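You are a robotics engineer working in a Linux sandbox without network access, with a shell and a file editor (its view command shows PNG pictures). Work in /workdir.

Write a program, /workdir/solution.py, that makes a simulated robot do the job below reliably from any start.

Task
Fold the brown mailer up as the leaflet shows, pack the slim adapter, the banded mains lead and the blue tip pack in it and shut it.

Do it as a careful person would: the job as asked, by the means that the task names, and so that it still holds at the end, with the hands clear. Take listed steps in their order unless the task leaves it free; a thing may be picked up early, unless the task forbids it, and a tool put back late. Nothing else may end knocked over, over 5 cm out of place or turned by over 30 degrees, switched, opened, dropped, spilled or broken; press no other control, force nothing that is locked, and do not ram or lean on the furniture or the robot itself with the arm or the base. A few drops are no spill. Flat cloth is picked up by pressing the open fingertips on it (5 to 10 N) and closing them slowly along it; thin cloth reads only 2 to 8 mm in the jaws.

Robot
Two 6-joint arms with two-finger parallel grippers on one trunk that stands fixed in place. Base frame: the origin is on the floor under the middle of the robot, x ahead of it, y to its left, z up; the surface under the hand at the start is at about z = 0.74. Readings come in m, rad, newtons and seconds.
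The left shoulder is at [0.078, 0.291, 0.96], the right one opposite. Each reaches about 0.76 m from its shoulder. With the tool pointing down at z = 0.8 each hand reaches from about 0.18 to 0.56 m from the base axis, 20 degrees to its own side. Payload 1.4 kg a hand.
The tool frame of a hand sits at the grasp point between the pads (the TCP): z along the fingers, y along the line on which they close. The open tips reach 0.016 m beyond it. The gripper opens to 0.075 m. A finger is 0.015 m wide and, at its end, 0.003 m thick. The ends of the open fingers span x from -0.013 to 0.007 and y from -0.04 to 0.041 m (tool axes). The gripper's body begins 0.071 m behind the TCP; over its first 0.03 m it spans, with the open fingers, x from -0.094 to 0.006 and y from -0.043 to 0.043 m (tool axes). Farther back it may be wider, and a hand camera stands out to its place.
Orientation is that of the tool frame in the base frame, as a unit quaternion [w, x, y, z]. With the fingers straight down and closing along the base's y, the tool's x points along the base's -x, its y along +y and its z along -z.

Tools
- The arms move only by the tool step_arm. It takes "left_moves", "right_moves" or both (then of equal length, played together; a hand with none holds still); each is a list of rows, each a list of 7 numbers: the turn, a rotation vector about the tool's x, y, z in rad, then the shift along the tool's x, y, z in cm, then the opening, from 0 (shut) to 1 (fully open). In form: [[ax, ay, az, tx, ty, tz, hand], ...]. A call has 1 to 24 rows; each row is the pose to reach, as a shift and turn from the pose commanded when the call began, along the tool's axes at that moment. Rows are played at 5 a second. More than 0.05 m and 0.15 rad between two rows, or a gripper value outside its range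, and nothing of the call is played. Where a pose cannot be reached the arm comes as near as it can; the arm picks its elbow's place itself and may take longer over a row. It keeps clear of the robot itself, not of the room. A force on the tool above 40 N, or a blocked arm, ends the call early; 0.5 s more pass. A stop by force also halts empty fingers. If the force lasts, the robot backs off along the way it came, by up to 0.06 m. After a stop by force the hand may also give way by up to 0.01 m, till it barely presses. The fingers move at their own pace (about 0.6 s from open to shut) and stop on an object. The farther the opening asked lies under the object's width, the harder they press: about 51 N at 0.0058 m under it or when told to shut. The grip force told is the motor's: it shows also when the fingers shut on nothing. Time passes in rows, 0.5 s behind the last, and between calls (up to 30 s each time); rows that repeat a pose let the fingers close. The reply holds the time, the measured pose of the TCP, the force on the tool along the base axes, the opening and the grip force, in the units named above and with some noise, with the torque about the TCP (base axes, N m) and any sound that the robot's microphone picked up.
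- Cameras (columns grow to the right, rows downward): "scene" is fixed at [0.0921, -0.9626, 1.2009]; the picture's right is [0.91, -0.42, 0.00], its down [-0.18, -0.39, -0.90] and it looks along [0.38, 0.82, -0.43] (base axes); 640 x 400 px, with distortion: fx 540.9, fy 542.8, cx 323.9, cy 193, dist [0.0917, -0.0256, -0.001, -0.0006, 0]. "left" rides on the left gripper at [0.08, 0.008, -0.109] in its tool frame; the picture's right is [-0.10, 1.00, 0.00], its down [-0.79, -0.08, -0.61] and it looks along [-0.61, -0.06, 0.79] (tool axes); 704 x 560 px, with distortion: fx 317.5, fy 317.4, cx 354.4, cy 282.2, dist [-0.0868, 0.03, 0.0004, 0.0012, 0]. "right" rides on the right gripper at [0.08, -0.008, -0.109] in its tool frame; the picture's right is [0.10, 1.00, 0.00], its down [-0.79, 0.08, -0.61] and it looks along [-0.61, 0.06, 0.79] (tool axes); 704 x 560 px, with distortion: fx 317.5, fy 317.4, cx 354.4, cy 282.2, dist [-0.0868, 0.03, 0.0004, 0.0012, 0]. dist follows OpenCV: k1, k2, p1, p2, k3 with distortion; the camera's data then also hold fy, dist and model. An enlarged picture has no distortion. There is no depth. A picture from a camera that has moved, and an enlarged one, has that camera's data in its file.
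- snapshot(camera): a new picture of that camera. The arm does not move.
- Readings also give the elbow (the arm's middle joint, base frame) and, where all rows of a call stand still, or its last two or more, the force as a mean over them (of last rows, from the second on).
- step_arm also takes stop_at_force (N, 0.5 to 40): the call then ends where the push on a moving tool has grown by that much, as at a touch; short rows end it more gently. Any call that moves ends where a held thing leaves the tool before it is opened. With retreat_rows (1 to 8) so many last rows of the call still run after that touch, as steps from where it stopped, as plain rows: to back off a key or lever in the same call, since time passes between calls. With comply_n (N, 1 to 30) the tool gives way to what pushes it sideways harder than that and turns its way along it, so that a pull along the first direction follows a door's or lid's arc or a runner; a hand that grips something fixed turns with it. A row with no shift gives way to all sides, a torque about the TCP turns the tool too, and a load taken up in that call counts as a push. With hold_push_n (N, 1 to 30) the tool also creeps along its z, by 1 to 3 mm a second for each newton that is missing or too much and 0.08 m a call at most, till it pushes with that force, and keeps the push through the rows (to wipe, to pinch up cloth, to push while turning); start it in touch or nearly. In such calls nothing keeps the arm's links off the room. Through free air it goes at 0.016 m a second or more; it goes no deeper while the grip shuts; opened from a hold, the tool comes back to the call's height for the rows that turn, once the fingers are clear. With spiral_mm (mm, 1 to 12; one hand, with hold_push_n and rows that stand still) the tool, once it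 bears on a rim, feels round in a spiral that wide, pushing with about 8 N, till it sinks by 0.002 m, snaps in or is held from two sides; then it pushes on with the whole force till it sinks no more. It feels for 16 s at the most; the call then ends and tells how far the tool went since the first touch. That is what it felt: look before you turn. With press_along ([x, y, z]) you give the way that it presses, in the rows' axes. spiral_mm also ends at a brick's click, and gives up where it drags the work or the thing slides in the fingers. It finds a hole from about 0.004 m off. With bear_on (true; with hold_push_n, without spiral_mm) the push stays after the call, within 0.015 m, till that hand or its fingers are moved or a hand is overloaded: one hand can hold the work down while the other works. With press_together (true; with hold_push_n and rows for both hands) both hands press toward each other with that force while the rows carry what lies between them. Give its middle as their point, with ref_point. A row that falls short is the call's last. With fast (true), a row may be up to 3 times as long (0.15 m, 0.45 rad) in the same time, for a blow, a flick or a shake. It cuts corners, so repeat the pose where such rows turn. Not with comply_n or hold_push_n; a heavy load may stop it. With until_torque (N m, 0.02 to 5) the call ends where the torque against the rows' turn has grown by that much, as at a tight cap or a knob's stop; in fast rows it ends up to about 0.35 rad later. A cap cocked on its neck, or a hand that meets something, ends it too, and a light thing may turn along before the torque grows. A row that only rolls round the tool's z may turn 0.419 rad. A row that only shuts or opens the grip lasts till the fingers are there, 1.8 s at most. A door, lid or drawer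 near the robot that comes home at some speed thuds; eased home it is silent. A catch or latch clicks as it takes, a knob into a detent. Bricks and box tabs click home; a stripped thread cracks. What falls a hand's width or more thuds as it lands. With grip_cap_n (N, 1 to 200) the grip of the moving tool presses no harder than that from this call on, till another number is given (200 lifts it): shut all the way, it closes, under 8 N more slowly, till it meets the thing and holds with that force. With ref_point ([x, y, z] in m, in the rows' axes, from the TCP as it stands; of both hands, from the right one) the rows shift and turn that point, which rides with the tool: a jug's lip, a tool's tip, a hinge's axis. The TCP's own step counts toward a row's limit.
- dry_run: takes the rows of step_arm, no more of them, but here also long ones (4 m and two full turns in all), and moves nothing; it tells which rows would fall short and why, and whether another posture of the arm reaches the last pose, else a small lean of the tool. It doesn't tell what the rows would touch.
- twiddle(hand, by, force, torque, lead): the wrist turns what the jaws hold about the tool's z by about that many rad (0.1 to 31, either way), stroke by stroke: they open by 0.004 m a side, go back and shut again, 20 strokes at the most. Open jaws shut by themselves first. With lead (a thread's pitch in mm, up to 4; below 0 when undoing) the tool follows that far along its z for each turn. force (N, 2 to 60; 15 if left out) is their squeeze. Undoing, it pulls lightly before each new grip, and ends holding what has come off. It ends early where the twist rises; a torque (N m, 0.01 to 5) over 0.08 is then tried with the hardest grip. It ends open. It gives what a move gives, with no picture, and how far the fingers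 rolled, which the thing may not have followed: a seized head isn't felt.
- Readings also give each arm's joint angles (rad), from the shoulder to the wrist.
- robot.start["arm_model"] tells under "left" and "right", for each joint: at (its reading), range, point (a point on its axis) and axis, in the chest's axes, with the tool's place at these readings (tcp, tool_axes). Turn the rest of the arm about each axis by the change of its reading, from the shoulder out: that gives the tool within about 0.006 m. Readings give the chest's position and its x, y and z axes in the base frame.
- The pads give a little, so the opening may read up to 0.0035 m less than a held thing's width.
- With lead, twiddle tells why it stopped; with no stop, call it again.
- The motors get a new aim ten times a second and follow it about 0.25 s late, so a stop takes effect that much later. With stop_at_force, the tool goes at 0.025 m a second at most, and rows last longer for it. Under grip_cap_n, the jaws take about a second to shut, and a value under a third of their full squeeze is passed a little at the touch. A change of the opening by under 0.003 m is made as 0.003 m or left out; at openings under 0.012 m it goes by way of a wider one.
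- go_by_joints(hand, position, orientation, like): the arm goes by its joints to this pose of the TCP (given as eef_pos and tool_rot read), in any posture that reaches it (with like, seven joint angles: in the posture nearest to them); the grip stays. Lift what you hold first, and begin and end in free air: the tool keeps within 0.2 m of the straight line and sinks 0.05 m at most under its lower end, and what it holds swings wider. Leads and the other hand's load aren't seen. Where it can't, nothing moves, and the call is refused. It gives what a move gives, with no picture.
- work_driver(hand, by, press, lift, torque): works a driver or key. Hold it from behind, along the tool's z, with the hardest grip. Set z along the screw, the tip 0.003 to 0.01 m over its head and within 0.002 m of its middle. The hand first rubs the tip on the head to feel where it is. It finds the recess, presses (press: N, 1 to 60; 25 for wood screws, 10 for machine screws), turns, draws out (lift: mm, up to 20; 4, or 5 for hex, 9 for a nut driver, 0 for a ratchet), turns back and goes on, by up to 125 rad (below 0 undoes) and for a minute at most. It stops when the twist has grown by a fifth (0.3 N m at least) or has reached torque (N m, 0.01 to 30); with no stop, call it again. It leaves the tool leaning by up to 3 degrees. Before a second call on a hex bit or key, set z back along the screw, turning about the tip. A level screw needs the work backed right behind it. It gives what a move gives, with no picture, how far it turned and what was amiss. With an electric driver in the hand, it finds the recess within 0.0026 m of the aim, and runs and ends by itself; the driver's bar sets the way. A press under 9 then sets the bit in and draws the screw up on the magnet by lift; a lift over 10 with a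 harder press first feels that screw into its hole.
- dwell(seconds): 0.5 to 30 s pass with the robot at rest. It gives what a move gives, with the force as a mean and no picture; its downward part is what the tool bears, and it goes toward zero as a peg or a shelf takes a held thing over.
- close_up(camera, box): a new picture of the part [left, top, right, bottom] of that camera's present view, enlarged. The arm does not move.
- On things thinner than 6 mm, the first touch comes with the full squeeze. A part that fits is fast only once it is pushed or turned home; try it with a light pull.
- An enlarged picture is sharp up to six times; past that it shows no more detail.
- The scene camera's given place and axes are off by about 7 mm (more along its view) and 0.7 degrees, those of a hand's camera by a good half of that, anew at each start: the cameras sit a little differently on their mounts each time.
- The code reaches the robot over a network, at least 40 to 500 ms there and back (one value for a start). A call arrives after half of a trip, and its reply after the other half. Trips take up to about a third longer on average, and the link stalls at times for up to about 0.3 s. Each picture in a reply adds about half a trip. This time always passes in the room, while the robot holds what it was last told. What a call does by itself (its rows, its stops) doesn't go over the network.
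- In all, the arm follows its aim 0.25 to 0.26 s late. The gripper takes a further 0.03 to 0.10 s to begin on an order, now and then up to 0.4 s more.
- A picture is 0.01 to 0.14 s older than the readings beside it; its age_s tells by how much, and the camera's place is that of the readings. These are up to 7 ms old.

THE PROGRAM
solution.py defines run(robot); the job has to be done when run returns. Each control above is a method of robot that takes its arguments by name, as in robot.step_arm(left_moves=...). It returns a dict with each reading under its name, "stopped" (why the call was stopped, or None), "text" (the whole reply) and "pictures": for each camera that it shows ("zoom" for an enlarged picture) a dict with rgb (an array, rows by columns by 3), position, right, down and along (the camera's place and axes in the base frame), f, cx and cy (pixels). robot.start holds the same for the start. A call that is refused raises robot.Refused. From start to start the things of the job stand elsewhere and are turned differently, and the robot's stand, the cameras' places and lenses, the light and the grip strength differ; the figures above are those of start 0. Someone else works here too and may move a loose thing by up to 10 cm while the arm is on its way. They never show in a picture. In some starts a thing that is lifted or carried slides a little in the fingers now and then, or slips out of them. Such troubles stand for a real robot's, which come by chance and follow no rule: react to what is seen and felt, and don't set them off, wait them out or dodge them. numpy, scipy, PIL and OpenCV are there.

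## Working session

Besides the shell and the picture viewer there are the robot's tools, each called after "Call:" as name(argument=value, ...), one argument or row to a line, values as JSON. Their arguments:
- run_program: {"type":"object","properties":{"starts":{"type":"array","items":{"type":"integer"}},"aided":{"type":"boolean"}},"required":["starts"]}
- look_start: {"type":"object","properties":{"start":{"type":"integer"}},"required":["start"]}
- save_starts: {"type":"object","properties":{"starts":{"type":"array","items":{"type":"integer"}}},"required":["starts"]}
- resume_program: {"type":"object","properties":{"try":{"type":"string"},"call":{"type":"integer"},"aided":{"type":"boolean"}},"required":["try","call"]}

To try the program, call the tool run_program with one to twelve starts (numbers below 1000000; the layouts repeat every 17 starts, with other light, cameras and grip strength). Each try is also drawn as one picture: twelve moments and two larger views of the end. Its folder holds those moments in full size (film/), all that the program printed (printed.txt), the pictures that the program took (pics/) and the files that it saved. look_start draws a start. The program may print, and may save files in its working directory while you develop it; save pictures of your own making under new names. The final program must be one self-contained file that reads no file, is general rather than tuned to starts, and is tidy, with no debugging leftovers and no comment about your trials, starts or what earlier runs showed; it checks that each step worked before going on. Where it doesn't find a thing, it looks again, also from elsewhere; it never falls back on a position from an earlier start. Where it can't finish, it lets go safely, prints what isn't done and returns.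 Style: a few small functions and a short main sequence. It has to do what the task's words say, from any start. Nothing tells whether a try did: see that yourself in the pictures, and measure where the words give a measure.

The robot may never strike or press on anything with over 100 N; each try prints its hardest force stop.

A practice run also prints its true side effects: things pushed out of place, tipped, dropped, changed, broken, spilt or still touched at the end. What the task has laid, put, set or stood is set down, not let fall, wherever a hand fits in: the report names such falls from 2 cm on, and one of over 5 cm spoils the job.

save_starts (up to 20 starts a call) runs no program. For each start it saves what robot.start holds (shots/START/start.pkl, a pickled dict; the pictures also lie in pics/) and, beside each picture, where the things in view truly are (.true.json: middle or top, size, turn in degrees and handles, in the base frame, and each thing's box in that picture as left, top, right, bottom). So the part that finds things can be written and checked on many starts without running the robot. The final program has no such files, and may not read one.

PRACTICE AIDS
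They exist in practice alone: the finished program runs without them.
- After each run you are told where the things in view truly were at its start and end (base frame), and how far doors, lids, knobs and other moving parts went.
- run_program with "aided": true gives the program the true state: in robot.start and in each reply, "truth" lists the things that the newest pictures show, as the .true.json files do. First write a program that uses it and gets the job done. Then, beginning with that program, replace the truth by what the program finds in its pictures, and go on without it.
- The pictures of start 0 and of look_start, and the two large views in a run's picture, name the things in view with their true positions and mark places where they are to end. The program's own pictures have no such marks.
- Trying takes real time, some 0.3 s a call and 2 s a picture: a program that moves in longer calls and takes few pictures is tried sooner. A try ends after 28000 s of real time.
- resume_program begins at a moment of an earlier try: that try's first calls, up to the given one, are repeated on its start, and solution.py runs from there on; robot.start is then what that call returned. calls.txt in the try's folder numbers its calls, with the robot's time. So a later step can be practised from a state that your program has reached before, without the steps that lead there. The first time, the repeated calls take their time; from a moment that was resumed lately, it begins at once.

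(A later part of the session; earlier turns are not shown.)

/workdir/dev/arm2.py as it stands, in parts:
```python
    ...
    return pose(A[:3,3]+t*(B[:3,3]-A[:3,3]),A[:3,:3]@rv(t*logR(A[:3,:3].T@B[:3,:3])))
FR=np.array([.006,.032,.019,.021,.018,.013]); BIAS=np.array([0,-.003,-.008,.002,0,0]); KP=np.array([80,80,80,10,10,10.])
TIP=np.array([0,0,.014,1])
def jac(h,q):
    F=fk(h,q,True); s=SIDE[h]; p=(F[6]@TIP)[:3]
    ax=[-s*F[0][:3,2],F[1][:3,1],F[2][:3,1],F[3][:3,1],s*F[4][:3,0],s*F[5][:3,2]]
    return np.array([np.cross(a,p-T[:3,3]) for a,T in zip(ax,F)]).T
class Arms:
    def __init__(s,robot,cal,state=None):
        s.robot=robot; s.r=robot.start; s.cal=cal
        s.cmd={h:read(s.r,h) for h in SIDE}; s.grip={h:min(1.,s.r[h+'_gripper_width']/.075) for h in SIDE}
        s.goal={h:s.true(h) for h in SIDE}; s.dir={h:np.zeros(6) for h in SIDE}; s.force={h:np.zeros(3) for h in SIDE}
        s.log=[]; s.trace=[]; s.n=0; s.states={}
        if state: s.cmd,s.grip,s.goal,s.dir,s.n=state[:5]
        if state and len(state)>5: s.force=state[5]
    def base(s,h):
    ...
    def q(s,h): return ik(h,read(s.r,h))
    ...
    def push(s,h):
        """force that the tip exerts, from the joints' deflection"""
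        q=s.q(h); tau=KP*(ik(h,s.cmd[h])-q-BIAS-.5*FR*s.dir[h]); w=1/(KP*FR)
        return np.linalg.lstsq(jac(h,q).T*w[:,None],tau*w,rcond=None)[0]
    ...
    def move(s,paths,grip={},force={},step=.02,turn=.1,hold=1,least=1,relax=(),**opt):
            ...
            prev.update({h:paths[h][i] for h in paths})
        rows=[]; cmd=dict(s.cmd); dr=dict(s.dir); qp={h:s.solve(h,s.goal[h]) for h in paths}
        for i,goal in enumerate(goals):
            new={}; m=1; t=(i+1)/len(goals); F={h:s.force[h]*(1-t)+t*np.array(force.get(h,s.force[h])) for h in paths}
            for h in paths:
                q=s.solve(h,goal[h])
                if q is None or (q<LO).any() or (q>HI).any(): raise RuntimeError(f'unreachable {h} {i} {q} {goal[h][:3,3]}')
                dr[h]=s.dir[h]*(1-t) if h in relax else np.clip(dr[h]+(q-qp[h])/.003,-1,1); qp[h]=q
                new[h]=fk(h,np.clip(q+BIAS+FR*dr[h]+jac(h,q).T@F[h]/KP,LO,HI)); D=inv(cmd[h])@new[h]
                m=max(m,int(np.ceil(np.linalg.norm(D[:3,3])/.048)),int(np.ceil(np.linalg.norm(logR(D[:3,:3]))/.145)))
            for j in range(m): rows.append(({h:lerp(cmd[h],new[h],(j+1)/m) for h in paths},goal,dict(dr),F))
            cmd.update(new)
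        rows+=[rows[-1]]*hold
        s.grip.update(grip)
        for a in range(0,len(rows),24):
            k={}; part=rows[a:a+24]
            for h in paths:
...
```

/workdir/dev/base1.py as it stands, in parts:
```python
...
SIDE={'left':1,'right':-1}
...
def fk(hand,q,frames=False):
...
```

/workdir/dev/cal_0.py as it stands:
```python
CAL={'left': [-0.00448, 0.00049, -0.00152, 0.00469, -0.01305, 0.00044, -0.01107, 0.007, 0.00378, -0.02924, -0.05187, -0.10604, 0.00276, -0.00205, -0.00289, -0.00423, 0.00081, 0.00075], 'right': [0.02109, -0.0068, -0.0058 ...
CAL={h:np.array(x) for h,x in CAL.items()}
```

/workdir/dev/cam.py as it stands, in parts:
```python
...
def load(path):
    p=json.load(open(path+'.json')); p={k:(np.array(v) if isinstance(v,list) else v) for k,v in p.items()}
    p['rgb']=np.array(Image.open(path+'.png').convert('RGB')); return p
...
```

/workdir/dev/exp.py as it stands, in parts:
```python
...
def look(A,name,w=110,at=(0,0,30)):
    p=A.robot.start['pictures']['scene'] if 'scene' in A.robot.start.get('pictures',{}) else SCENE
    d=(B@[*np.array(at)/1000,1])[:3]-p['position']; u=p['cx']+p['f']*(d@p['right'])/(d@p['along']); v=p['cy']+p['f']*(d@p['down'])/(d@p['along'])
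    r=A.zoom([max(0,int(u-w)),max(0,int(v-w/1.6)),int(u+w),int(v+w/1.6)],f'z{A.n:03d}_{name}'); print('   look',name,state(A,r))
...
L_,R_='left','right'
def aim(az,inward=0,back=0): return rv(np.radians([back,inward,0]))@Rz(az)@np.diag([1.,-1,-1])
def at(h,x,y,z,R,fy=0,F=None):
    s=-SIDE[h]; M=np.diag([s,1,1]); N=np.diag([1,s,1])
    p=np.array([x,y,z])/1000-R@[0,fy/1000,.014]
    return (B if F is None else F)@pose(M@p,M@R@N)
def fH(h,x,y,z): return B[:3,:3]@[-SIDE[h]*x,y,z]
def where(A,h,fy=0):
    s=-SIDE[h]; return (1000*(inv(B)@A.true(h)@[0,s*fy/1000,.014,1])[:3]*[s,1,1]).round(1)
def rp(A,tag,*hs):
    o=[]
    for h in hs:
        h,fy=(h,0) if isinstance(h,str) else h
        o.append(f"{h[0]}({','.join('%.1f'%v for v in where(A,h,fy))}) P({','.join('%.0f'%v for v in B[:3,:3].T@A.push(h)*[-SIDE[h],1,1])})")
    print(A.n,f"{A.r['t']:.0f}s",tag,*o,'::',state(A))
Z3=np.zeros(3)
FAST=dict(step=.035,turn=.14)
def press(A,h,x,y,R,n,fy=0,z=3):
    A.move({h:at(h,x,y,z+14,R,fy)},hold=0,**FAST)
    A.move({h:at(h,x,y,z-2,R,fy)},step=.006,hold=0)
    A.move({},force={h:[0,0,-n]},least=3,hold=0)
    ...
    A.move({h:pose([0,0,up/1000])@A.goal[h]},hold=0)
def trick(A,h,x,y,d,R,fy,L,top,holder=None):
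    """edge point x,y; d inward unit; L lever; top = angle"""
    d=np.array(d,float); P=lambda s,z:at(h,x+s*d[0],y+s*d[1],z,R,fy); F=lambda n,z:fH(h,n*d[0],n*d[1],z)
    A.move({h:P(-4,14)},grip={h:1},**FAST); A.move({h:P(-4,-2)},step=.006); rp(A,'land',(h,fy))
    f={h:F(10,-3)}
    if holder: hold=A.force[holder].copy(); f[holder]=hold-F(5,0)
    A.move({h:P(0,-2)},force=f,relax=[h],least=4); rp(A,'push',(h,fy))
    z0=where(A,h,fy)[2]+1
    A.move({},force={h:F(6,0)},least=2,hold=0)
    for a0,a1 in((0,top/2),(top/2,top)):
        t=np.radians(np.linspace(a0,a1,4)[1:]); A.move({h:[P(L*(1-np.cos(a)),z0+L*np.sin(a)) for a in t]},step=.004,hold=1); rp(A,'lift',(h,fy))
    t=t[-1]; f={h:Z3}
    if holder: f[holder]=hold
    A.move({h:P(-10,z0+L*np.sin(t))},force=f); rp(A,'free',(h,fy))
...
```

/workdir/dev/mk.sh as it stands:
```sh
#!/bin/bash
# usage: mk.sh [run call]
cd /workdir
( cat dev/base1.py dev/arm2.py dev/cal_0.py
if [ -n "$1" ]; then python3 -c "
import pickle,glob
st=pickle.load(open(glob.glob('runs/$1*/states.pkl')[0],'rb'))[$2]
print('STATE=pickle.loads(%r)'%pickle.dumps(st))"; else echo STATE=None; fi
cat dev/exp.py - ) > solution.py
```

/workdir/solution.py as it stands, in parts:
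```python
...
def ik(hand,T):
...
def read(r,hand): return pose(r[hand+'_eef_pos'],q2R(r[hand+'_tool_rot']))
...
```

```bash
cd /workdir; cat dev/geo.py; cat dev/t2.py; cat dev/fit0.py; cat dev/cam.py; cat dev/cal2.py; cat dev/mont.py
```

```text
from base1 import *
from scipy.spatial import ConvexHull, cKDTree
def box(x,y,z): return np.array([[a,b,c] for a in x for b in y for c in z],float)
def cyl(a,b,r,n=12):
    a=np.array(a,float);b=np.array(b,float); d=(b-a)/np.linalg.norm(b-a); u=np.cross(d,[.3,.5,.8]); u/=np.linalg.norm(u); v=np.cross(d,u)
    c=[r*(np.cos(t)*u+np.sin(t)*v) for t in np.arange(n)*2*np.pi/n]; return np.vstack([a+c,b+c])
def finger(s,w):
    def sl(z,x0,t): return [[6.5,0,z],[6.5,t,z],[x0,0,z],[x0,min(t,4),z],[max(x0,-20),t,z]]
    L=[sl(15,-6,2),sl(-13,-30,6.5),sl(-37,-50,15),sl(-55,-80,22),sl(-58,-97,22),sl(-72,-97,23)]
    return [np.array(a+b,float)*[1,s,1]+[0,s*w,0] for a,b in zip(L[:-1],L[1:])]
def hand_parts(g):
    w=37.5*g
    return finger(1,w)+finger(-1,w)+[box((-94,6),(-43,43),(-101,-71)),cyl((-44,0,-100),(-44,0,-197),29),box((-90,-70),(-14,14),(-130,-100)),box((78,102),(-13,13),(-132,-108)),cyl((-20,0,-135),(85,0,-120),6,6)]
def tf(T,P): return P@T[:3,:3].T+T[:3,3]
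def arm_parts(h,T,g):
    q=ik(h,T)
    P=[tf(T,p/1000) for p in hand_parts(g)]
    if q is None: return P
    F=fk(h,q,True)
    P+=[tf(F[3],cyl((38,0,-74),(97,0,-74),31)/1000),tf(F[3],cyl((0,-34,0),(0,34,0),33)/1000),tf(F[3],box((-28,70),(-28,28),(-42,-30))/1000),cyl(tf(F[2],np.array([.03,0,.06])),F[3][:3,3],.028),cyl(F[1][:3,3],F[2][:3,3],.035)]
    return P
def cloud(parts,d=.005):
    out=[]
    for P in parts:
        H=ConvexHull(P,qhull_options='QJ')
        for a,b,c in P[H.simplices]:
            n=int(max(np.linalg.norm(b-a),np.linalg.norm(c-a),np.linalg.norm(c-b))/d)+1
            i,j=np.meshgrid(np.arange(n+1),np.arange(n+1)); k=i+j<=n
            out.append(a+i[k,None]/n*(b-a)+j[k,None]/n*(c-a))
    X=np.vstack(out); _,i=np.unique(np.round(X/d*1.5),axis=0,return_index=True); return X[i]
def gjk(P,Q):
    """distance of two convex hulls (Gilbert / Frank-Wolfe with line search)"""
    x=P.mean(0)-Q.mean(0); lo=0
    for _ in range(60):
        s=P[np.argmin(P@x)]-Q[np.argmax(Q@x)]; n=np.linalg.norm(x)
        if n<1e-4: return 0.
        lo=max(lo,s@x/n)
        if n-lo<3e-4: break
        d=s-x; x=x+np.clip(-(x@d)/(d@d),0,1)*d
    return max(lo,n-.002) if lo>0 else max(0,n-.002)
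def gap(PA,PB):
    c=[]
    for i,P in enumerate(PA):
        for j,Q in enumerate(PB):
            c.append((np.linalg.norm(np.maximum(0,np.maximum(P.min(0)-Q.max(0),Q.min(0)-P.max(0)))),i,j))
    best=(9,0,0)
    for b,i,j in sorted(c):
        if b>=best[0]: break
        best=min(best,(gjk(PA[i],PB[j]),i,j))
    return best
NAMES=['f+']*5+['f-']*5+['body','motor','box','cam','boom','j5','j4','brk','fore','upper']
PLATE=[box((-.2,.187),(-.42,.42),(.78,.86))]
PAN={'base':(None,None,[(-103,-64),(103,-64),(103,64),(-103,64)]),
 'F':('base',((0,-64),(-1,0)),[(-100,-64),(100,-64),(100,-132),(-100,-132)]),
 'B':('base',((0,64),(1,0)),[(-100,64),(100,64),(100,132),(-100,132)]),
 'lid':('B',((0,132),(1,0)),[(-92,132),(92,132),(92,256),(-92,256)]),
 'tuck':('lid',((0,256),(1,0)),[(-88,256),(88,256),(88,297),(85,309),(78,316),(67,318.5),(-67,318.5),(-78,316),(-85,309),(-88,297)])}
for n,s in(('R',1),('L',-1)):
    m=lambda P:[(s*x,y) for x,y in P]
    ear=[(100,67.5),(156,67.5),(160,71),(160,114),(135,127.5),(100,130)]
    PAN[n+'F']=('F',((100*s,0),(0,-s)),m([(x,-y) for x,y in ear])); PAN[n+'B']=('B',((100*s,0),(0,-s)),m(ear))
    PAN[n+'out']=('base',((103.2*s,0),(0,-s)),m([(103.2,-65.5),(171.3,-65.5),(171.3,65.5),(103.2,65.5)]))
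    PAN[n+'top']=(n+'out',((171.3*s,0),(0,-s)),m([(171.3,-61.5),(178.2,-61.3),(178.2,61.3),(171.3,61.5)]))
    PAN[n+'in']=(n+'top',((178.2*s,0),(0,-s)),m([(178.2,-61.3),(244.3,-58.5),(244.3,58.5),(178.2,61.3)]))
    PAN[n+'wing']=('lid',((91.9*s,0),(0,-s)),m([(92,136),(105,138),(117,145),(130,157),(142,173),(151.5,188),(151.5,229),(92,250)]))
def panel_T(ang):
    T={}
    for n,(par,hg,_) in PAN.items():
        if par is None: T[n]=np.eye(4); continue
        o=pose([hg[0][0]/1000,hg[0][1]/1000,.0015]); T[n]=T[par]@o@pose(R=rv(np.radians(ang.get(n,0))*np.array([*hg[1],0.])))@inv(o)
    return T
def panels(B,ang):
    T=panel_T(ang); return {n:tf(B@T[n],np.array([[x,y,z] for z in(0,3) for x,y in P[2]])/1000) for n,P in PAN.items()}
def render(items,eye,at,f=1500,size=(640,480)):
    z=np.array(at,float)-eye; z/=np.linalg.norm(z); x=np.cross(z,[0,0,1] if abs(z[2])<.99 else [1,0,0]); x/=np.linalg.norm(x); R=np.stack([x,np.cross(z,x),z],1)
    im=np.full((size[1],size[0],3),225,np.uint8); Z=np.zeros(im.shape[:2])
    for P,col in items:
        H=ConvexHull(P,qhull_options='QJ'); Y=(P-eye)@R; uv=Y[:,:2]/Y[:,2:]*f+np.array(size)/2
        for sidx,eq in zip(H.simplices,H.equations):
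            if eq[:3]@eye+eq[3]<=0: continue
            t=uv[sidx]; x0,y0=np.maximum(np.floor(t.min(0)).astype(int),0); x1,y1=np.minimum(np.ceil(t.max(0)).astype(int)+1,size)
            if x1<=x0 or y1<=y0: continue
            M=np.c_[t,np.ones(3)]
            if abs(np.linalg.det(M))<1e-6: continue
            U,V=np.meshgrid(np.arange(x0,x1),np.arange(y0,y1)); w=np.stack([U,V,U*0+1],-1)@inv(M); iz=w@(1/Y[sidx,2]); k=(w.min(-1)>=-1e-6)&(iz>Z[y0:y1,x0:x1])
            Z[y0:y1,x0:x1][k]=iz[k]; im[y0:y1,x0:x1][k]=np.array(col)*(.55+.45*abs(eq[:3]@[.25,.45,.86]))
    return im
def scene(B,ang,hands):
    it=[(P,(225,175,110) if n!='base' else (190,150,100)) for n,P in panels(B,ang).items()]
    for h,(T,g) in hands.items(): it+=[(P,(90,120,200) if h=='left' else (200,90,90)) for P in arm_parts(h,T,g)]
    return it
def check(B,ang,hands,tag=''):
    A={h:arm_parts(h,T,g) for h,(T,g) in hands.items()}; s=tag+' '; PP=panels(B,ang)
    for h,(T,g) in hands.items():
        q=ik(h,T); s+=f"{h[0]}: m{margin(h,T):.2f}"
        if q is not None and margin(h,T)<.25: s+=f"(j{np.argmin(np.minimum(q-LO,HI-q))+1})"
        d=gap(A[h][:-1],PLATE); s+=f" plate {d[0]*1000:.0f}" if d[0]<.03 else ''
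        lo=min((p[:,2].min(),NAMES[i]) for i,p in enumerate(A[h]) if i>9); s+=f" low {lo[1]} {(lo[0]-.74)*1000:.0f}" if lo[0]<.765 else ''
        for n,P in PP.items():
            d=gap(A[h][:16],[P])
            if d[0]<.008: s+=f" {n}:{d[0]*1000:.0f}/{NAMES[d[1]]}{d[1]%5 if d[1]<10 else ''}"
        s+='; '
    if len(A)==2: d=gap(A['left'],A['right']); s+=f"arms {d[0]*1000:.0f} {NAMES[d[1]]}-{NAMES[d[2]]}"
    print(s)
def ori(az,lean=0,toward=0): return Rz(toward)@Ry(-lean)@Rz(az-toward)@np.diag([1.,-1,-1])
def tipB(B,x,y,z,R,off=(0,0,.014)): return B@pose(np.array([x,y,z])/1000-R@off,R)
def aim(az,inward=0,back=0): return rv(np.radians([back,inward,0]))@Rz(az)@np.diag([1.,-1,-1])
def at(B,h,x,y,z,R,fy=0):
    s=-SIDE[h]; M=np.diag([s,1,1]); N=np.diag([1,s,1])
    p=np.array([x,y,z])/1000-R@[0,fy/1000,.014]
    return B@pose(M@p,M@R@N)
def tilt(B,th):
    o=pose([0,.064,.0015]); return B@o@pose(R=Rx(-th))@inv(o)
def clear(B,ang,h,T,g,other=None,touch=(),cut=.03):
    """smallest clearance in mm (cut off), name"""
    m=margin(h,T)
    if m<.2: return -50+m,'joint'
    A=arm_parts(h,T,g); out=[(cut,'-'),((m-.2)*.1,'joint')]
    out+=[(min(p[:,2].min() for i,p in enumerate(A) if i not in(0,5))-.74,'table'),(gap(A[:-1],PLATE)[0]-.005,'plate')]
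    for n,P in panels(B,ang).items():
        if min(out)[0]<-.001: break
        parts=[p for i,p in enumerate(A[:17]) if not(n in touch and i in(0,5))]
        parts=[p for p in parts if np.linalg.norm(np.maximum(0,np.maximum(p.min(0)-P.max(0),P.min(0)-p.max(0))))<min(out)[0]+.001]
        if parts: out.append((gap(parts,[P])[0],n))
    if other is not None and min(out)[0]>0: out.append((gap(A,other)[0]-.015,'arm'))
    c,n=min(out); return round(c*1000,1),n
def search(B,ang,h,p,g=0,other=None,touch=(),azs=range(-165,70,15),ins=range(-15,76,15),backs=range(-30,61,15),fy=0,top=5,F=None):
    res=[]
    for az in azs:
        for i in ins:
            for b in backs:
                res.append((*clear(B,ang,h,at(B if F is None else F,h,*p,aim(az,i,b),fy),g,other,touch),az,i,b))
    res.sort(reverse=True); print(p,ang,res[:top])
def arcB(th,r,x=72,off=6):
    t=np.radians(th); return x,round(64+r*np.cos(t)+off*np.sin(t)),round(1.5+r*np.sin(t)-off*np.cos(t))
from geo import *
np.set_printoptions(legacy='1.25')
B=pose([.385,.02,.74],Rz(-90))
L=lambda *a,**k:at(B,'left',*a,**k); R=lambda *a,**k:at(B,'right',*a,**k)
hold=(L(50,40,3,aim(-20,25,0)),0)
check(B,{},{'right':(R(55,-136,0,aim(0,10,12),fy=37.5),1),'left':hold},'Ftrick')
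for th,y,z,g in [(15,-128,2,1),(45,-108,30,1),(90,-66,42,1),(130,-32,36,.6),(165,-15,14,.2)]:
    check(B,{'F':th},{'right':(R(55,y,z,aim(0,20,12),fy=37.5*g),g),'left':hold},f'F{th}')
print('F ears')
hold=(L(50,40,3,aim(-20,25,0)),0)
o=aim(0,25,0)
for e,x,y,g in [(0,135,-72,1),(45,128,-42,1),(90,103,-25,1),(130,72,-25,1),(170,65,-56,.1)]:
    check(B,{'F':87,'RF':e},{'right':(R(x,y,35,o,fy=-37.5*g),g),'left':hold},f'e{e}')
    check(B,{'F':87,'RF':90,'LF':e},{'left':(L(x,y,35,o,fy=-37.5*g),g),'right':(R(50,40,3,aim(-20,25,0)),0)},f'   e{e}')
print('B ears')
an={'F':87,'RF':92,'LF':92}
for hd,ho,n in(('right','left','RB'),('left','right','LB')):
  hold=(at(B,ho,60,98,3,aim(-45,25,10)),0)
  check(B,an,{hd:(at(B,hd,164,92,0,aim(-90,12,10),fy=-37.5),1),ho:hold},'trick')
  for e,x,z in [(15,158,2),(60,130,30),(90,103,38),(140,65,30),(175,58,7)]:
    check(B,{**an,n:e,**({'RB':92} if n=='LB' else {})},{hd:(at(B,hd,x,95,z,aim(-90,35,15)),0),ho:hold},f'e{e}')
print('raise')
an.update(RB=92,LB=92)
for th,b in [(0,10),(30,25),(60,40),(84,45),(84,52)]:
    T=panel_T({'B':th,'RB':90})['RB']; p=(T@[.138,.092,.0015,1])[:3]*1000
    check(B,{**an,'B':th},{'left':(L(*p,aim(-90,0,b)),.05),'right':(R(50,-20,3,aim(0,25,0)),0)},f'B{th} {p.round()}')
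from cam import *
from base1 import *
from scipy.optimize import least_squares
from scipy import ndimage as ndi
HALF=[(11,-132),(100,-132),(100,-130),(135,-127.5),(160,-114),(160,-71),(156,-67.5),(101,-67.5),(107,-65.5),(171.5,-65.5),(171.5,-61.5),(244.3,-58.5),(244.3,58.5),(171.5,61.5),(171.5,65.5),(107,65.5),(101,67.5),(156,67.5),(160,71),(160,114),(135,127.5),(100,130),(93,136),(105,138),(117,145),(130,157),(142,173),(151.5,188),(151.5,229),(94,250),(88,256),(88,297),(85,309),(78,316),(67,318.5),(0,318.5)]
def outline(half):
    h=np.array(half,float)/1000; return np.vstack([h,(h*[-1,1])[::-1]])
def samples(poly,step=.006,skip=lambda p:False):
    P=[];N=[]
    for a,b in zip(poly[:-1],poly[1:]):
        L=np.linalg.norm(b-a)
        if L<.008: continue
        n=int(L/step)+1; t=(b-a)/L
        for k in range(n):
            p=a+(b-a)*(k+.5)/n
            if not skip(p): P.append([*p,0]); N.append([t[1],-t[0],0])
    return np.array(P),np.array(N)
def feat(rgb):
    f=rgb.astype(np.float32); return cv2.GaussianBlur(f[...,0]-f[...,2],(0,0),.8)
def brown(rgb):
    f=cv2.GaussianBlur(rgb,(0,0),1).astype(np.float32); r,g,b=f[...,0],f[...,1],f[...,2]
    return ((r-b)/(r+1)>.24)&((r-g)/(r+1)>.07)&((r-g)/(r+1)<.33)&(r>70)
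def pj(p,C,X): return proj(p,X,C[:3,:3],C[:3,3])
def handmask(p):
    g=cv2.GaussianBlur(p['rgb'],(0,0),1.5).astype(float); m=(g.max(2)<95)
    m[:235]=0; m=ndi.binary_opening(m,iterations=3); l,n=ndi.label(m); return ndi.binary_dilation(l==l[545,370],iterations=4)
def delta(x): return pose(x[:3],rv(x[3:]))
def fit(p,C,P,N,ranges=(40,25,15,8,4,3),mask=None):
    F=feat(p['rgb']); br=brown(p['rgb']); H,W=F.shape
    if mask is None: mask=handmask(p)
    for rg in ranges:
        uv=pj(p,C,P); t3=np.cross([0,0,1],N); tt=pj(p,C,P+.001*t3)-uv; nn=np.stack([tt[:,1],-tt[:,0]],1); nn/=np.linalg.norm(nn,axis=1)[:,None]
        nn*=np.sign(((pj(p,C,P+.001*N)-uv)*nn).sum(1))[:,None]
        Y=(P-C[:3,3])@C[:3,:3]
        ok=(Y[:,2]>.03)&(np.hypot(Y[:,0],Y[:,1])<1.6*Y[:,2])&(uv[:,0]>3)&(uv[:,0]<W-4)&(uv[:,1]>3)&(uv[:,1]<H-4)
        ss=np.arange(-rg-1,rg+1.01,.5); S=(uv[:,None]+ss[None,:,None]*nn[:,None]).astype(np.float32)
        v=cv2.remap(F,S[...,0],S[...,1],cv2.INTER_LINEAR,borderMode=cv2.BORDER_REPLICATE); mm=cv2.remap(mask.astype(np.uint8),S[...,0],S[...,1],cv2.INTER_NEAREST,borderValue=1)
        g=(v[:,:-4]-v[:,4:])*(mm[:,2:-2]==0); k=g.argmax(1); gm=g.max(1); ok&=(gm>12)&(k>0)&(k<g.shape[1]-1)
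        i=np.where(ok)[0]; k=k[i]; a,b,c=g[i,k-1],g[i,k],g[i,k+1]; d=ss[2:-2][k]+.25*(a-c)/np.minimum(a-2*b+c,-1e-6)
        tgt=uv[i]+d[:,None]*nn[i]
        res=lambda x:np.r_[((pj(p,C@delta(x),P[i])-tgt)*nn[i]).sum(1),x[:3]*20,x[3:]*5]
        x=least_squares(res,np.zeros(6),loss='cauchy',f_scale=max(.5,rg/6),x_scale=[.01]*3+[.03]*3).x
        r=res(x)[:-6]; C=C@delta(x)
    return C,(np.abs(r)<1.5).sum(),np.median(np.abs(r))
def blank_pose(s):
    th=truth(s); m=th['brown mailer']; 
    a=th.get('brown mailer left inner wall') or th['brown mailer left outer wall']; b=th.get('brown mailer right inner wall') or th['brown mailer right outer wall']
    d=np.array(b['centre'])-a['centre']
    return pose([*m['centre'][:2],.743],rv([0,0,np.arctan2(d[1],d[0])]))
def campose(p): R,t=camRT(p); return pose(t,R)
def rectC(p,C,res=.0005,img=None,xr=(-.26,.26),yr=(-.145,.33)):
    X,Y=np.meshgrid(np.arange(xr[0],xr[1],res),np.arange(yr[1],yr[0],-res)); uv=pj(p,C,np.stack([X,Y,0*X],-1)).astype(np.float32)
    return cv2.remap(p['rgb'] if img is None else img,uv[...,0],uv[...,1],cv2.INTER_CUBIC if img is None else cv2.INTER_NEAREST)
def allsamples(step=.005):
    P,N=samples(outline(HALF),step,skip=lambda p:abs(p[0])>.24 and .02<abs(p[1])<.048)
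    for sx in(1,-1):
        for sy in(1,-1):
            c=np.array([sx*.0969,sy*.0339]); q=c+np.array([(-1,-1),(-1,1),(1,1),(1,-1),(-1,-1)])*[.0024,.0134]
            a,b=samples(q,.003); P=np.vstack([P,a,[[*c+[d,e*.0134],0] for e in(1,-1) for d in(-.001,0,.001)]]); N=np.vstack([N,b,[[0,-e,0] for e in(1,-1) for d in(0,0,0)]])
    return P,N
def mount(h):
    s=SIDE[h]; R=np.array([[-.0975*s,.9952,0],[-.787,-.077*s,-.612],[-.609,-.0597*s,.791]]).T; u,_,vt=np.linalg.svd(R); return pose([.08,.008*s,-.109],u@vt)
if __name__=='__main__':
    P,N=samples(outline(HALF),skip=lambda p:abs(abs(p[1])-.065)<.004 and .1<abs(p[0])<.162)
    S=[]
    for s in range(17):
        B=blank_pose(s)
        for h in SIDE:
            p=load(f'../shots/{s}/pics/000_{h}'); C0=inv(B)@campose(p); C,n,e=fit(p,C0,P,N)
            print(s,h,n,round(e,2),end='; ')
            if n>90 and e<.8:
                im=rectC(p,C).astype(np.float16); m=rectC(p,C,img=(~handmask(p)).astype(np.uint8)); im/=np.median(im[560:760,420:620].reshape(-1,3),0); im[m==0]=np.nan; S+=[im[:,520:],im[:,520:0:-1]]
    M=np.stack([np.nanmedian(np.array([x[...,c] for x in S],dtype=np.float32),0) for c in range(3)],-1)
    np.save('mean.npy',M)
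import numpy as np, cv2, json, pickle
from PIL import Image
def load(path):
    p=json.load(open(path+'.json')); p={k:(np.array(v) if isinstance(v,list) else v) for k,v in p.items()}
    p['rgb']=np.array(Image.open(path+'.png').convert('RGB')); return p
def camRT(p):
    R=np.stack([p['right'],p['down'],p['along']],1); u,s,vt=np.linalg.svd(R); return u@vt,np.array(p['position'],float)
def proj(p,X,R=None,t=None):
    if R is None: R,t=camRT(p)
    Y=(np.asarray(X,float)-t)@R
    x=Y[...,0]/Y[...,2]; y=Y[...,1]/Y[...,2]
    k1,k2,p1,p2,k3=p.get('dist',np.zeros(5))
    r2=x*x+y*y; s=1+r2*(k1+r2*(k2+r2*k3))
    xd=x*s+2*p1*x*y+p2*(r2+2*x*x); yd=y*s+p1*(r2+2*y*y)+2*p2*x*y
    return np.stack([p['f']*xd+p['cx'],p.get('fy',p['f'])*yd+p['cy']],-1)
def truth(s):
    th={}
    for c in ['scene','left','right']:
        for t in json.load(open(f'/workdir/shots/{s}/pics/000_{c}.true.json'))['things']: th[t['name']]=t
    return th
def rect(p,c,yaw,xr=(-.33,.33),yr=(-.2,.4),res=.001,z=.743,R=None,t=None):
    xs=np.arange(xr[0],xr[1],res); ys=np.arange(yr[1],yr[0],-res)
    X,Y=np.meshgrid(xs,ys); a=np.radians(yaw)
    W=np.stack([c[0]+X*np.cos(a)-Y*np.sin(a),c[1]+X*np.sin(a)+Y*np.cos(a),0*X+z],-1)
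    uv=proj(p,W,R,t).astype(np.float32)
    return cv2.remap(p['rgb'],uv[...,0],uv[...,1],cv2.INTER_CUBIC)
from fit0 import *
exec(open('arm2.py').read())
out=pickle.load(open('cal0.pkl','rb'))
cal={}
for h in SIDE:
    D=[o for o in out if o[0]==h and o[1]>100]; o=pose([.06,.3*SIDE[h],.96])
    def res(x):
        R=[]
        for _,n,e,T,r in D:
            M=o@delta(x[:6])@inv(o)@fk(h,ik(h,read(r,h))+x[6:12])@mount(h)@delta(x[12:18])@inv(mount(h)); R+=[*(1000*(M-T)[:3,3]),*(np.degrees(logR(M[:3,:3]@T[:3,:3].T))*3)]
        return np.r_[R,x/np.r_[[.02]*3,[.01]*3,[.05]*6,[.003]*3,[.006]*3]]
    x=least_squares(res,np.zeros(18)).x; r=res(x)[:6*len(D)].reshape(-1,6); cal[h]=x
    print(h,r.std(0).round(1),(x[:3]*1000).round(1),np.degrees(x[3:12]).round(1),(x[12:15]*1000).round(1),np.degrees(x[15:]).round(2))
open('cal_0.py','w').write('CAL='+repr({h:np.round(x,5).tolist() for h,x in cal.items()})+'\nCAL={h:np.array(x) for h,x in CAL.items()}\n')
import sys
from PIL import Image, ImageDraw
def mont(files,out,cols=3,w=None):
    ims=[Image.open(f).convert('RGB') for f in files]
    if w: ims=[m.resize((w,int(m.height*w/m.width)),Image.LANCZOS) for m in ims]
    cw=max(m.width for m in ims); rows=(len(ims)+cols-1)//cols
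    hs=[max(m.height for m in ims[r*cols:(r+1)*cols]) for r in range(rows)]
    W=Image.new('RGB',(cw*min(cols,len(ims)),sum(hs)))
    for i,m in enumerate(ims):
        ImageDraw.Draw(m).text((3,3),files[i].split('/')[-1][:-4],fill=(255,255,0))
        W.paste(m,((i%cols)*cw,sum(hs[:i//cols])))
    W.save(out)
if __name__=='__main__':
    mont(sys.argv[3:],'/workdir/pics/a.png',int(sys.argv[1]),int(sys.argv[2]) or None)
```

```bash
cd /workdir; tail -40 solution.py; ls runs; ls runs/030_start0
```

```text
    c=(d*d-L1*L1-L2*L2)/(2*L1*L2)
    if abs(c)>1: return None
    e=np.arccos(c); q2=np.arctan2(x,h)-np.arctan2(L2*np.sin(e),L1+L2*np.cos(e))
    q3=e+np.arctan2(.06,.245); q4=pitch+np.pi-q2-q3
    M=(rv([0,pitch,0])@rv([side,0,0])).T@R@DOWN
    return np.array([-s*az,q2,q3,q4,np.pi/2+s*side,s*np.arctan2(M[1,0],M[0,0])])
def margin(hand,T):
    q=ik(hand,T)
    if q is None: return -9
    return min((q-LO).min(),(HI-q).min(),q[2]-.24)
def joints(r,hand): return np.delete(np.array(r[hand+'_joint angles'],float),2)
def read(r,hand): return pose(r[hand+'_eef_pos'],q2R(r[hand+'_tool_rot']))
def lerp(A,B,t):
    return pose(A[:3,3]+t*(B[:3,3]-A[:3,3]),A[:3,:3]@rv(t*logR(A[:3,:3].T@B[:3,:3])))
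def run(robot):
    r=robot.start; cmd={h:read(r,h) for h in SIDE}; rng=np.random.default_rng(1); data=[]
    def go(T,n=None):
        nonlocal r
        N=n or max(int(np.ceil(max(np.linalg.norm((inv(cmd[h])@T[h])[:3,3])/.035,np.linalg.norm(logR((inv(cmd[h])@T[h])[:3,:3]))/.13))) for h in SIDE)
        k={}
        for h in SIDE:
            D=[inv(cmd[h])@lerp(cmd[h],T[h],min(1,(i+1)/N)) for i in range(N+1)]
            k[h+'_moves']=[[*map(float,logR(d[:3,:3])),*map(float,100*d[:3,3]),1.] for d in D]
        r=robot.step_arm(**k)
        if r['stopped'] or 'out of reach' in r['text']: print(r['text'])
        cmd.update(T)
    for i in range(12):
        T={}
        for h,s in SIDE.items():
            while True:
                R=Rz(-90)@rv(np.radians([rng.uniform(-5,30),-s*rng.uniform(0,30),0]))@Rz(-90+(-s)*rng.uniform(-10,90))@np.diag([1.,-1,-1])
                T[h]=pose([rng.uniform(.26,.52),s*rng.uniform(.13,.22),rng.uniform(.81,.86)],R)
                if margin(h,T[h])>.35 and (T[h]@[.1,0,-.12,1])[0]>.2: break
        go(T); q0={h:ik(h,T[h]) for h in SIDE}
        d=rng.choice([-1,1],6)*np.array([.03,.05,.04,.05,.05,.05])
        for sg in(-1,1,-1):
            prev={h:ik(h,read(r,h)) for h in SIDE}
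            go({h:fk(h,q0[h]+sg*d) for h in SIDE},4)
            for h in SIDE: data.append((h,ik(h,cmd[h]),ik(h,read(r,h)),prev[h],r[h+'_contact_force']))
    pickle.dump(data,open('fr.pkl','wb'))
002_start0
003_start0
004_start0
005_start0
006_start0
007_start0
008_start0
009_start0
010_start0
011_start0
012_start0
013_start0
014_start0
015_start0
016_start0
017_start0
018_start0
019_start0
020_start0
021_start0
022_start0
023_start0
024_start0
025_start0
026_start0
027_start0
028_start0
029_start0
030_start0
030_start12
030_start7
calls.txt
film
film.png
fr.pkl
pics
printed.txt
solution.py
```

View /workdir/start0/pics/000_scene.png

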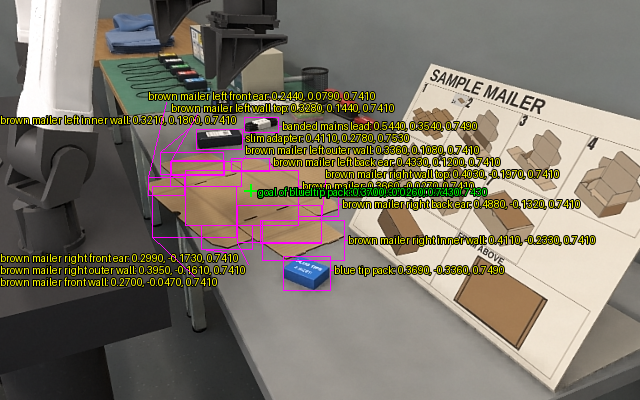

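```bash
cd /workdir/dev; cat > fr.py <<'EOF'
from base1 import *
def grav(h,q,M):
    F=fk(h,q,True); s=SIDE[h]
    ax=[-s*F[0][:3,2],F[1][:3,1],F[2][:3,1],F[3][:3,1],s*F[4][:3,0],s*F[5][:3,2]]
    com=[(1,[0,0,.132]),(2,[.13,0,.06]),(3,[.04,0,-.05]),(6,[-.03,0,-.11])]
    t=np.zeros(6)
    for (k,c),m in zip(com,M):
        p=(F[k]@[*c,1])[:3]
        for j in range(min(k+1,6)): t[j]+=np.cross(p-F[j][:3,3],[0,0,-9.81*m])@ax[j]
    return t
M=[1.2,1.0,.4,.9]
for s in (0,7,12):
    D=pickle.load(open(f'../runs/030_start{s}/fr.pkl','rb'))
    for h in SIDE:
        d=[x for x in D if x[0]==h]
        E=np.array([x[1]-x[2] for x in d]); S=np.sign([x[2]-x[3] for x in d]); G=np.array([grav(h,x[2],M) for x in d]); mv=np.abs([x[2]-x[3] for x in d])>.008
        print(s,h)
        for j in range(6):
            k=mv[:,j]; A=np.c_[np.ones(len(d)),G[:,j],S[:,j],S[:,j]*np.abs(G[:,j])][k]
            c=np.linalg.lstsq(A,E[k,j],rcond=1e-6)[0]; A0=A[:,[0,2]]; c0=np.linalg.lstsq(A0,E[k,j],rcond=None)[0]
            print('  j',j+1,k.sum(),'G',G[:,j].min().round(1),G[:,j].max().round(1),'const',(1000*c0).round(1),(1000*(E[k,j]-A0@c0)).std().round(1),' load',(1000*c).round(1),(1000*(E[k,j]-A@c)).std().round(1))
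EOF
python3 fr.py
```

```text
0 left
  j 1 36 G 0.0 0.0 const [0.9 8. ] 2.0  load [0.9 0.  8.  0. ] 2.0
  j 2 31 G 4.5 10.7 const [-4.2 26.1] 6.2  load [-5.1  0.   8.   2.3] 3.2
  j 3 34 G 3.8 4.9 const [-4.  16.5] 4.8  load [ -0.7  -0.7 -10.4   6. ] 4.5
  j 4 35 G 0.0 0.8 const [-0.2 20.9] 3.4  load [-0.3  1.  19.3  4.3] 3.3
  j 5 35 G -0.2 0.2 const [-0.9 18.6] 2.4  load [-0.7 -3.  17.9  7.8] 2.3
  j 6 36 G -0.1 0.0 const [ 1.2 13.9] 2.7  load [ 1.2  0.3 13.9 -0.9] 2.7
0 right
  j 1 36 G 0.0 0.0 const [-0.3  7. ] 2.4  load [-0.3  0.   7.   0. ] 2.4
  j 2 33 G 3.6 9.5 const [-3.1 24.8] 4.9  load [ 1.5 -0.8  9.1  2.4] 2.1
  j 3 32 G 3.6 4.9 const [-3.1 19.8] 3.7  load [-10.    1.6   8.4   2.6] 3.6
  j 4 32 G -0.1 0.8 const [-2.6 22.6] 3.2  load [-1.7 -1.8 21.3  2.6] 3.1
  j 5 33 G -0.1 0.2 const [ 0.3 21.2] 2.7  load [ 0.4 -2.  20.  16.8] 2.6
  j 6 36 G -0.0 0.0 const [-0.1 13.9] 2.5  load [ -0.1 -25.3  15.4 -81.4] 2.3
7 left
  j 1 36 G 0.0 0.0 const [0.4 5.9] 2.9  load [0.4 0.  5.9 0. ] 2.9
  j 2 33 G 4.5 10.7 const [-2.1 24.3] 6.6  load [ 0.1 -0.3  6.1  2.4] 3.7
  j 3 31 G 3.9 4.9 const [-4.8 18.8] 4.1  load [ 7.5 -2.7 11.7  1.6] 4.0
  j 4 35 G 0.0 0.8 const [ 0.7 20.6] 3.8  load [ 1.   0.2 18.1  6.6] 3.6
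  j 5 31 G -0.2 0.2 const [ 1.2 22. ] 2.7  load [  1.8 -10.9  21.7   2. ] 2.5
  j 6 35 G -0.1 0.0 const [ 0.3 13.6] 3.7  load [  0.6  53.4  14.1 -16.1] 3.3
7 right
  j 1 36 G 0.0 0.0 const [0.7 7. ] 3.1  load [0.7 0.  7.  0. ] 3.1
  j 2 34 G 3.6 9.5 const [-1.7 22.8] 5.1  load [-7.3  0.7  6.3  2.4] 2.9
  j 3 32 G 3.6 4.9 const [-4.2 18.1] 5.4  load [  0.5  -1.1 -14.8   7.4] 5.0
  j 4 30 G -0.1 0.8 const [-0.9 23.8] 4.9  load [-2.2  2.9 19.3  9.3] 4.5
  j 5 36 G -0.1 0.2 const [ 1.1 18.5] 2.2  load [ 1.1  1.9 18.3  2.9] 2.1
  j 6 34 G -0.0 0.0 const [ 0.4 17.7] 3.0  load [ 0.4  6.5 17.6  6.6] 3.0
12 left
  j 1 36 G 0.0 0.0 const [0.2 6.8] 2.2  load [0.2 0.  6.8 0. ] 2.2
  j 2 32 G 4.5 10.7 const [-1.9 24.6] 5.8  load [-0.2 -0.3  7.6  2.2] 2.6
  j 3 34 G 3.8 4.8 const [-5.  15.6] 5.4  load [ 5.8 -2.4  6.1  2.1] 5.3
  j 4 34 G 0.0 0.8 const [ 0.3 23.5] 4.2  load [ 0.8 -0.8 21.9  4.2] 4.2
  j 5 34 G -0.2 0.2 const [-0.5 19.9] 2.3  load [-0.2 -5.4 19.5  3.8] 2.2
  j 6 36 G -0.1 0.0 const [ 1.3 12.9] 3.0  load [ 1.4 11.2 13.1 -8.2] 2.9
12 right
  j 1 35 G 0.0 0.0 const [-0.2  8.6] 2.2  load [-0.2  0.   8.6  0. ] 2.2
  j 2 33 G 3.6 9.5 const [-2.  24.4] 4.8  load [-0.  -0.4  9.6  2.2] 2.8
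  j 3 31 G 3.6 4.9 const [-4.  20.7] 4.2  load [-20.9   3.8  -1.4   5. ] 3.8
  j 4 32 G -0.1 0.8 const [-0.1 23.9] 3.7  load [-0.4  0.6 19.3  8.9] 3.3
  j 5 35 G -0.1 0.2 const [-1.4 19.9] 2.3  load [-1.2 -9.7 20.  -3.3] 2.2
  j 6 35 G -0.0 0.0 const [ 0.1 16.8] 2.6  load [  0.1  -5.4  17.6 -43.7] 2.6
```

```bash
cd /workdir/dev; python3 - <<'EOF'
s=open('arm2.py').read()
s=s.replace("FR=np.array([.006,.032,.019,.021,.018,.013]); BIAS=np.array([0,-.003,-.008,.002,0,0]);","FR=np.array([.0073,.0078,.008,.020,.020,.015]); FL=np.array([0,.0023,.0023,.006,0,0]); BIAS=np.array([0,-.0025,-.0045,0,0,0]);")
s=s.replace("class Arms:","""def friction(h,q,F):
    T=fk(h,q,True); load=np.zeros(6)
    for k,c,m in((1,[0,0,.132,1],1.2),(2,[.13,0,.06,1],1.),(3,[.04,0,-.05,1],.4),(6,[-.03,0,-.11,1],.9)):
        for j in range(1,min(k,3)+1): load[j]+=np.cross((T[k]@c)[:3]-T[j][:3,3],[0,0,9.81*m])@T[j][:3,1]
    return FR+FL*np.abs(load+jac(h,q).T@F)
class Arms:""")
s=s.replace("q=s.q(h); tau=KP*(ik(h,s.cmd[h])-q-BIAS-.5*FR*s.dir[h]); w=1/(KP*FR)","q=s.q(h); fr=friction(h,q,s.force[h]); tau=KP*(ik(h,s.cmd[h])-q-BIAS-.5*fr*s.dir[h]); w=1/(KP*fr)")
s=s.replace("q+BIAS+FR*dr[h]+","q+BIAS+friction(h,q,F[h])*dr[h]+")
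open('arm2.py','w').write(s)
EOF
cat ../runs/028_start0/calls.txt | sed -n 20,45p | cut -c1-150; sed -n '/^def main/,$p' ../runs/028_start0/solution.py; sed -n '/^def main/,$p' ../runs/029_start0/solution.py; cat ../runs/029_start0/printed.txt
```

```text
20 40.7 s snapshot
21 43.1 s step_arm
22 45.2 s step_arm
23 47.3 s step_arm
24 50.5 s step_arm
25 52.6 s step_arm
26 54.5 s step_arm
27 56.5 s step_arm
28 59.8 s step_arm
29 60.9 s step_arm
30 62.5 s step_arm
31 64.0 s step_arm
32 65.5 s step_arm
33 67.3 s step_arm
34 69.2 s step_arm
35 70.5 s step_arm
36 73.0 s step_arm
37 75.4 s step_arm
38 76.9 s step_arm
39 79.0 s step_arm
40 80.6 s step_arm
41 82.1 s step_arm
42 83.6 s step_arm
43 85.2 s step_arm
44 86.7 s step_arm
45 88.4 s step_arm
def main(A):
    h=R_; oh=aim(-20,25,0); o=aim(0,10,12)
    A.move({L_:at(L_,55,42,50,oh),h:at(h,55,-138,50,o,37.5)},grip={L_:0,h:1},**FAST)
    press(A,L_,55,42,oh,14); rp(A,'hold',L_)
    trick(A,h,55,-132,(0,1),o,37.5,68,36,L_)
    o=aim(0,20,12); P=lambda y,z,g=1:at(h,58,y,z,o,37.5*g)
    A.move({h:[P(-140,30),P(-139,5)]},step=.012); rp(A,'down',(h,37.5))
    A.move({h:P(-126,6)},step=.008); rp(A,'in',(h,37.5))
    pol=lambda t,r:(-64-r*np.cos(np.radians(t))-1.5*np.sin(np.radians(t)),1.5+r*np.sin(np.radians(t))-1.5*np.cos(np.radians(t)))
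    for t,r in [(25,56),(45,52),(70,49),(90,48),(120,48)]:
        A.move({h:P(*pol(t,r))},step=.012); rp(A,f'F{t}',(h,37.5))
    A.move({h:P(*pol(140,50),0)},grip={h:0},step=.012); rp(A,'F140',h)
    A.move({h:P(*pol(168,50),0)},force={h:[0,0,-6]},step=.01); rp(A,'F168',h)
    A.move({h:[P(*pol(t,52),0) for t in(150,120,90,70)]},force={h:Z3}); A.move({h:P(-90,90,0)}); rp(A,'off',h); look(A,'F')
    o=aim(0,25,0); P=lambda x,y,z,g=1:at(h,x,y,z,o,-37.5*g)
    A.move({h:[P(135,-82,95),P(135,-80,32)]},grip={h:1},**FAST); rp(A,'ear',(h,-37.5))
    for x,y in [(135,-58),(127,-40),(103,-27),(72,-27)]:
        A.move({h:P(x,y,32)},step=.012); rp(A,'ear',(h,-37.5))
    look(A,'ear')
    A.move({h:P(66,-45,32,.3)},grip={h:.3},hold=2); rp(A,'ear',h)
    A.move({h:P(66,-61,32,0)},grip={h:0},hold=3); rp(A,'pinch',h); print(A.r['right_gripper_width'])
    A.move({h:P(66,-30,32,1)},grip={h:1},hold=2); A.move({h:P(66,-30,95,1)}); rp(A,'off',h); look(A,'ear')
def main(A):
    h=R_; hold=A.force[L_].copy(); fy=37.5
    for az,i,b,n0,n1,dn in [(0,10,12,10,6,0),(0,0,12,10,6,0),(0,0,5,10,6,0),(0,0,12,7,7,0),(0,0,12,7,4,0),(0,0,18,7,7,0),(0,10,5,7,7,0)]:
        o=aim(az,i,b); P=lambda s,z:at(h,55,-132+s,z,o,fy); F=lambda n,z:fH(h,0,n,z)
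        A.move({h:P(-5,20)},force={h:Z3,L_:hold},grip={h:1},**FAST); A.move({h:P(-5,-2)},step=.006)
        A.move({h:P(0,-2)},force={h:F(n0,-3),L_:hold-F(5,0)},relax=[h],least=4); out=[where(A,h,fy)[1:]]
        A.move({},force={h:F(n1,dn)},least=2,hold=0); out+=[where(A,h,fy)[1:],ang(A)]
        for z in (2,6,10):
            A.move({h:P(0,z)},step=.002,hold=0); w=where(A,h,fy); out+=[w[1:],ang(A)]
            if w[1]>-115: break
        print(A.n,(az,i,b,n0,n1),*out)
   B [0.387, -0.002, 0.741] -89.4
38 (0, 10, 12, 10, 6) [-124.5    1.1] [-125.2    1.1] -0.0 [-124.6    3.3] 0.9 [-124.3    4.8] 1.9 [-124.2    8. ] 4.4
45 (0, 0, 12, 10, 6) [-123.5    0.4] [-124.4    0.6] 0.7 [-123.6    3.4] 2.3 [-123.5    5.4] 3.9 [-123.3    8.1] 5.9
52 (0, 0, 5, 10, 6) [-122.9   -0.2] [-124.    -0.1] 0.3 [-123.1    2.1] 1.2 [-123.2    4.2] 2.7 [-123.     7.1] 5.1
59 (0, 0, 12, 7, 7) [-123.4    0.7] [-122.8    1.1] 0.0 [-121.7    3. ] 0.8 [-121.5    5.6] 2.8 [-101.7   20.2] 0.8
66 (0, 0, 12, 7, 4) [-127.5    0.1] [-123.6    0.2] 0.8 [-122.9    2.6] 1.7 [-122.7    5.6] 4.3 [-120.5   12.3] 0.3
72 (0, 0, 18, 7, 7) [-123.2    1.4] [-122.5    2. ] 0.4 [-121.7    4.1] 0.4 [-103.5   15.5] -0.0
78 (0, 10, 5, 7, 7) [-124.2    0.1] [-121.2    0.7] -0.0 [-119.9    2.1] -0.0 [-93.6  17.6] -0.0
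```

```bash
cd /workdir; python3 - <<'EOF'
s=open('dev/exp.py').read()
a=s.index('def trick('); b=s.index('def arcB')
s=s[:a]+'''def trick(A,h,x,y,d,R,fy,L,top,holder=None,N=10,tries=3):
    """edge point x,y; d inward unit; L lever; top = angle"""
    d=np.array(d,float); P=lambda s,z:at(h,x+s*d[0],y+s*d[1],z,R,fy); F=lambda n,z:fH(h,n*d[0],n*d[1],z)
    hold=A.force[holder].copy() if holder else None
    for k in range(tries):
        A.move({h:P(-6,14)},grip={h:1},hold=0,**FAST); A.move({h:P(-6,-2)},step=.006); rp(A,'land',(h,fy))
        f={h:F(N,-3)}
        if holder: f[holder]=hold-F(N/2,0)
        A.move({h:P(0,-2)},force=f,relax=[h],least=4); rp(A,'push',(h,fy))
        w0=where(A,h,fy); t=np.radians(top)*np.array([.25,.6,1])
        A.move({h:[P(L*(1-np.cos(a)),w0[2]+L*np.sin(a)) for a in t]},force={h:F(.8*N*np.cos(t[-1]),-.3*N*np.sin(t[-1]))},step=.03,hold=0); rp(A,'lift',(h,fy))
        w=where(A,h,fy); rad=np.hypot(L-(w-w0)[:2]@d,(w-w0)[2]); print('   radius',rad.round(1),'of',L)
        f={h:Z3}
        if holder: f[holder]=hold
        A.move({h:P(-10,w0[2]+L*np.sin(t[-1]))},force=f,least=3,hold=0); rp(A,'free',(h,fy))
        if rad>L-8: return True
'''+s[b:]
open('dev/exp.py','w').write(s)
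EOF
dev/mk.sh 025 27 <<'EOF'
def main(A):
    h=R_; oh=aim(-20,25,0); o=aim(0,0,12)
    A.move({L_:at(L_,55,42,50,oh),h:at(h,55,-138,50,o,37.5)},grip={L_:0,h:1},**FAST)
    press(A,L_,55,42,oh,14); rp(A,'hold',L_)
    trick(A,h,55,-132,(0,1),o,37.5,68,32,L_)
    o=aim(0,20,12); P=lambda y,z,g=1:at(h,58,y,z,o,37.5*g)
    A.move({h:[P(-140,30),P(-139,5)]},step=.012); rp(A,'down',(h,37.5))
    A.move({h:P(-126,6)},step=.008); rp(A,'in',(h,37.5))
    pol=lambda t,r:(-64-r*np.cos(np.radians(t))-1.5*np.sin(np.radians(t)),1.5+r*np.sin(np.radians(t))-1.5*np.cos(np.radians(t)))
    for t,r in [(25,56),(45,52),(70,49),(90,48),(120,48)]:
        A.move({h:P(*pol(t,r))},step=.012); rp(A,f'F{t}',(h,37.5))
    A.move({h:P(*pol(140,50),0)},grip={h:0},step=.012); rp(A,'F140',h)
    A.move({h:P(*pol(168,50),0)},force={h:[0,0,-6]},step=.01); rp(A,'F168',h)
    A.move({h:[P(*pol(t,52),0) for t in(150,120,90,70)]},force={h:Z3}); A.move({h:P(-90,90,0)}); rp(A,'off',h); look(A,'F')
    o=aim(0,25,0); P=lambda x,y,z,g=1:at(h,x,y,z,o,-37.5*g)
    A.move({h:[P(135,-82,95),P(135,-80,32)]},grip={h:1},**FAST); rp(A,'ear',(h,-37.5))
    for x,y in [(135,-58),(127,-40),(103,-27),(72,-27)]:
        A.move({h:P(x,y,32)},step=.012); rp(A,'ear',(h,-37.5))
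    look(A,'ear')
    A.move({h:P(66,-45,32,.3)},grip={h:.3},hold=2); rp(A,'ear',h)
    A.move({h:P(66,-61,32,0)},grip={h:0},hold=3); rp(A,'pinch',h); print(A.r['right_gripper_width'])
    A.move({h:P(66,-30,32,1)},grip={h:1},hold=2); A.move({h:P(66,-30,95,1)}); rp(A,'off',h); look(A,'ear')
EOF
```

```text
(no output)
```

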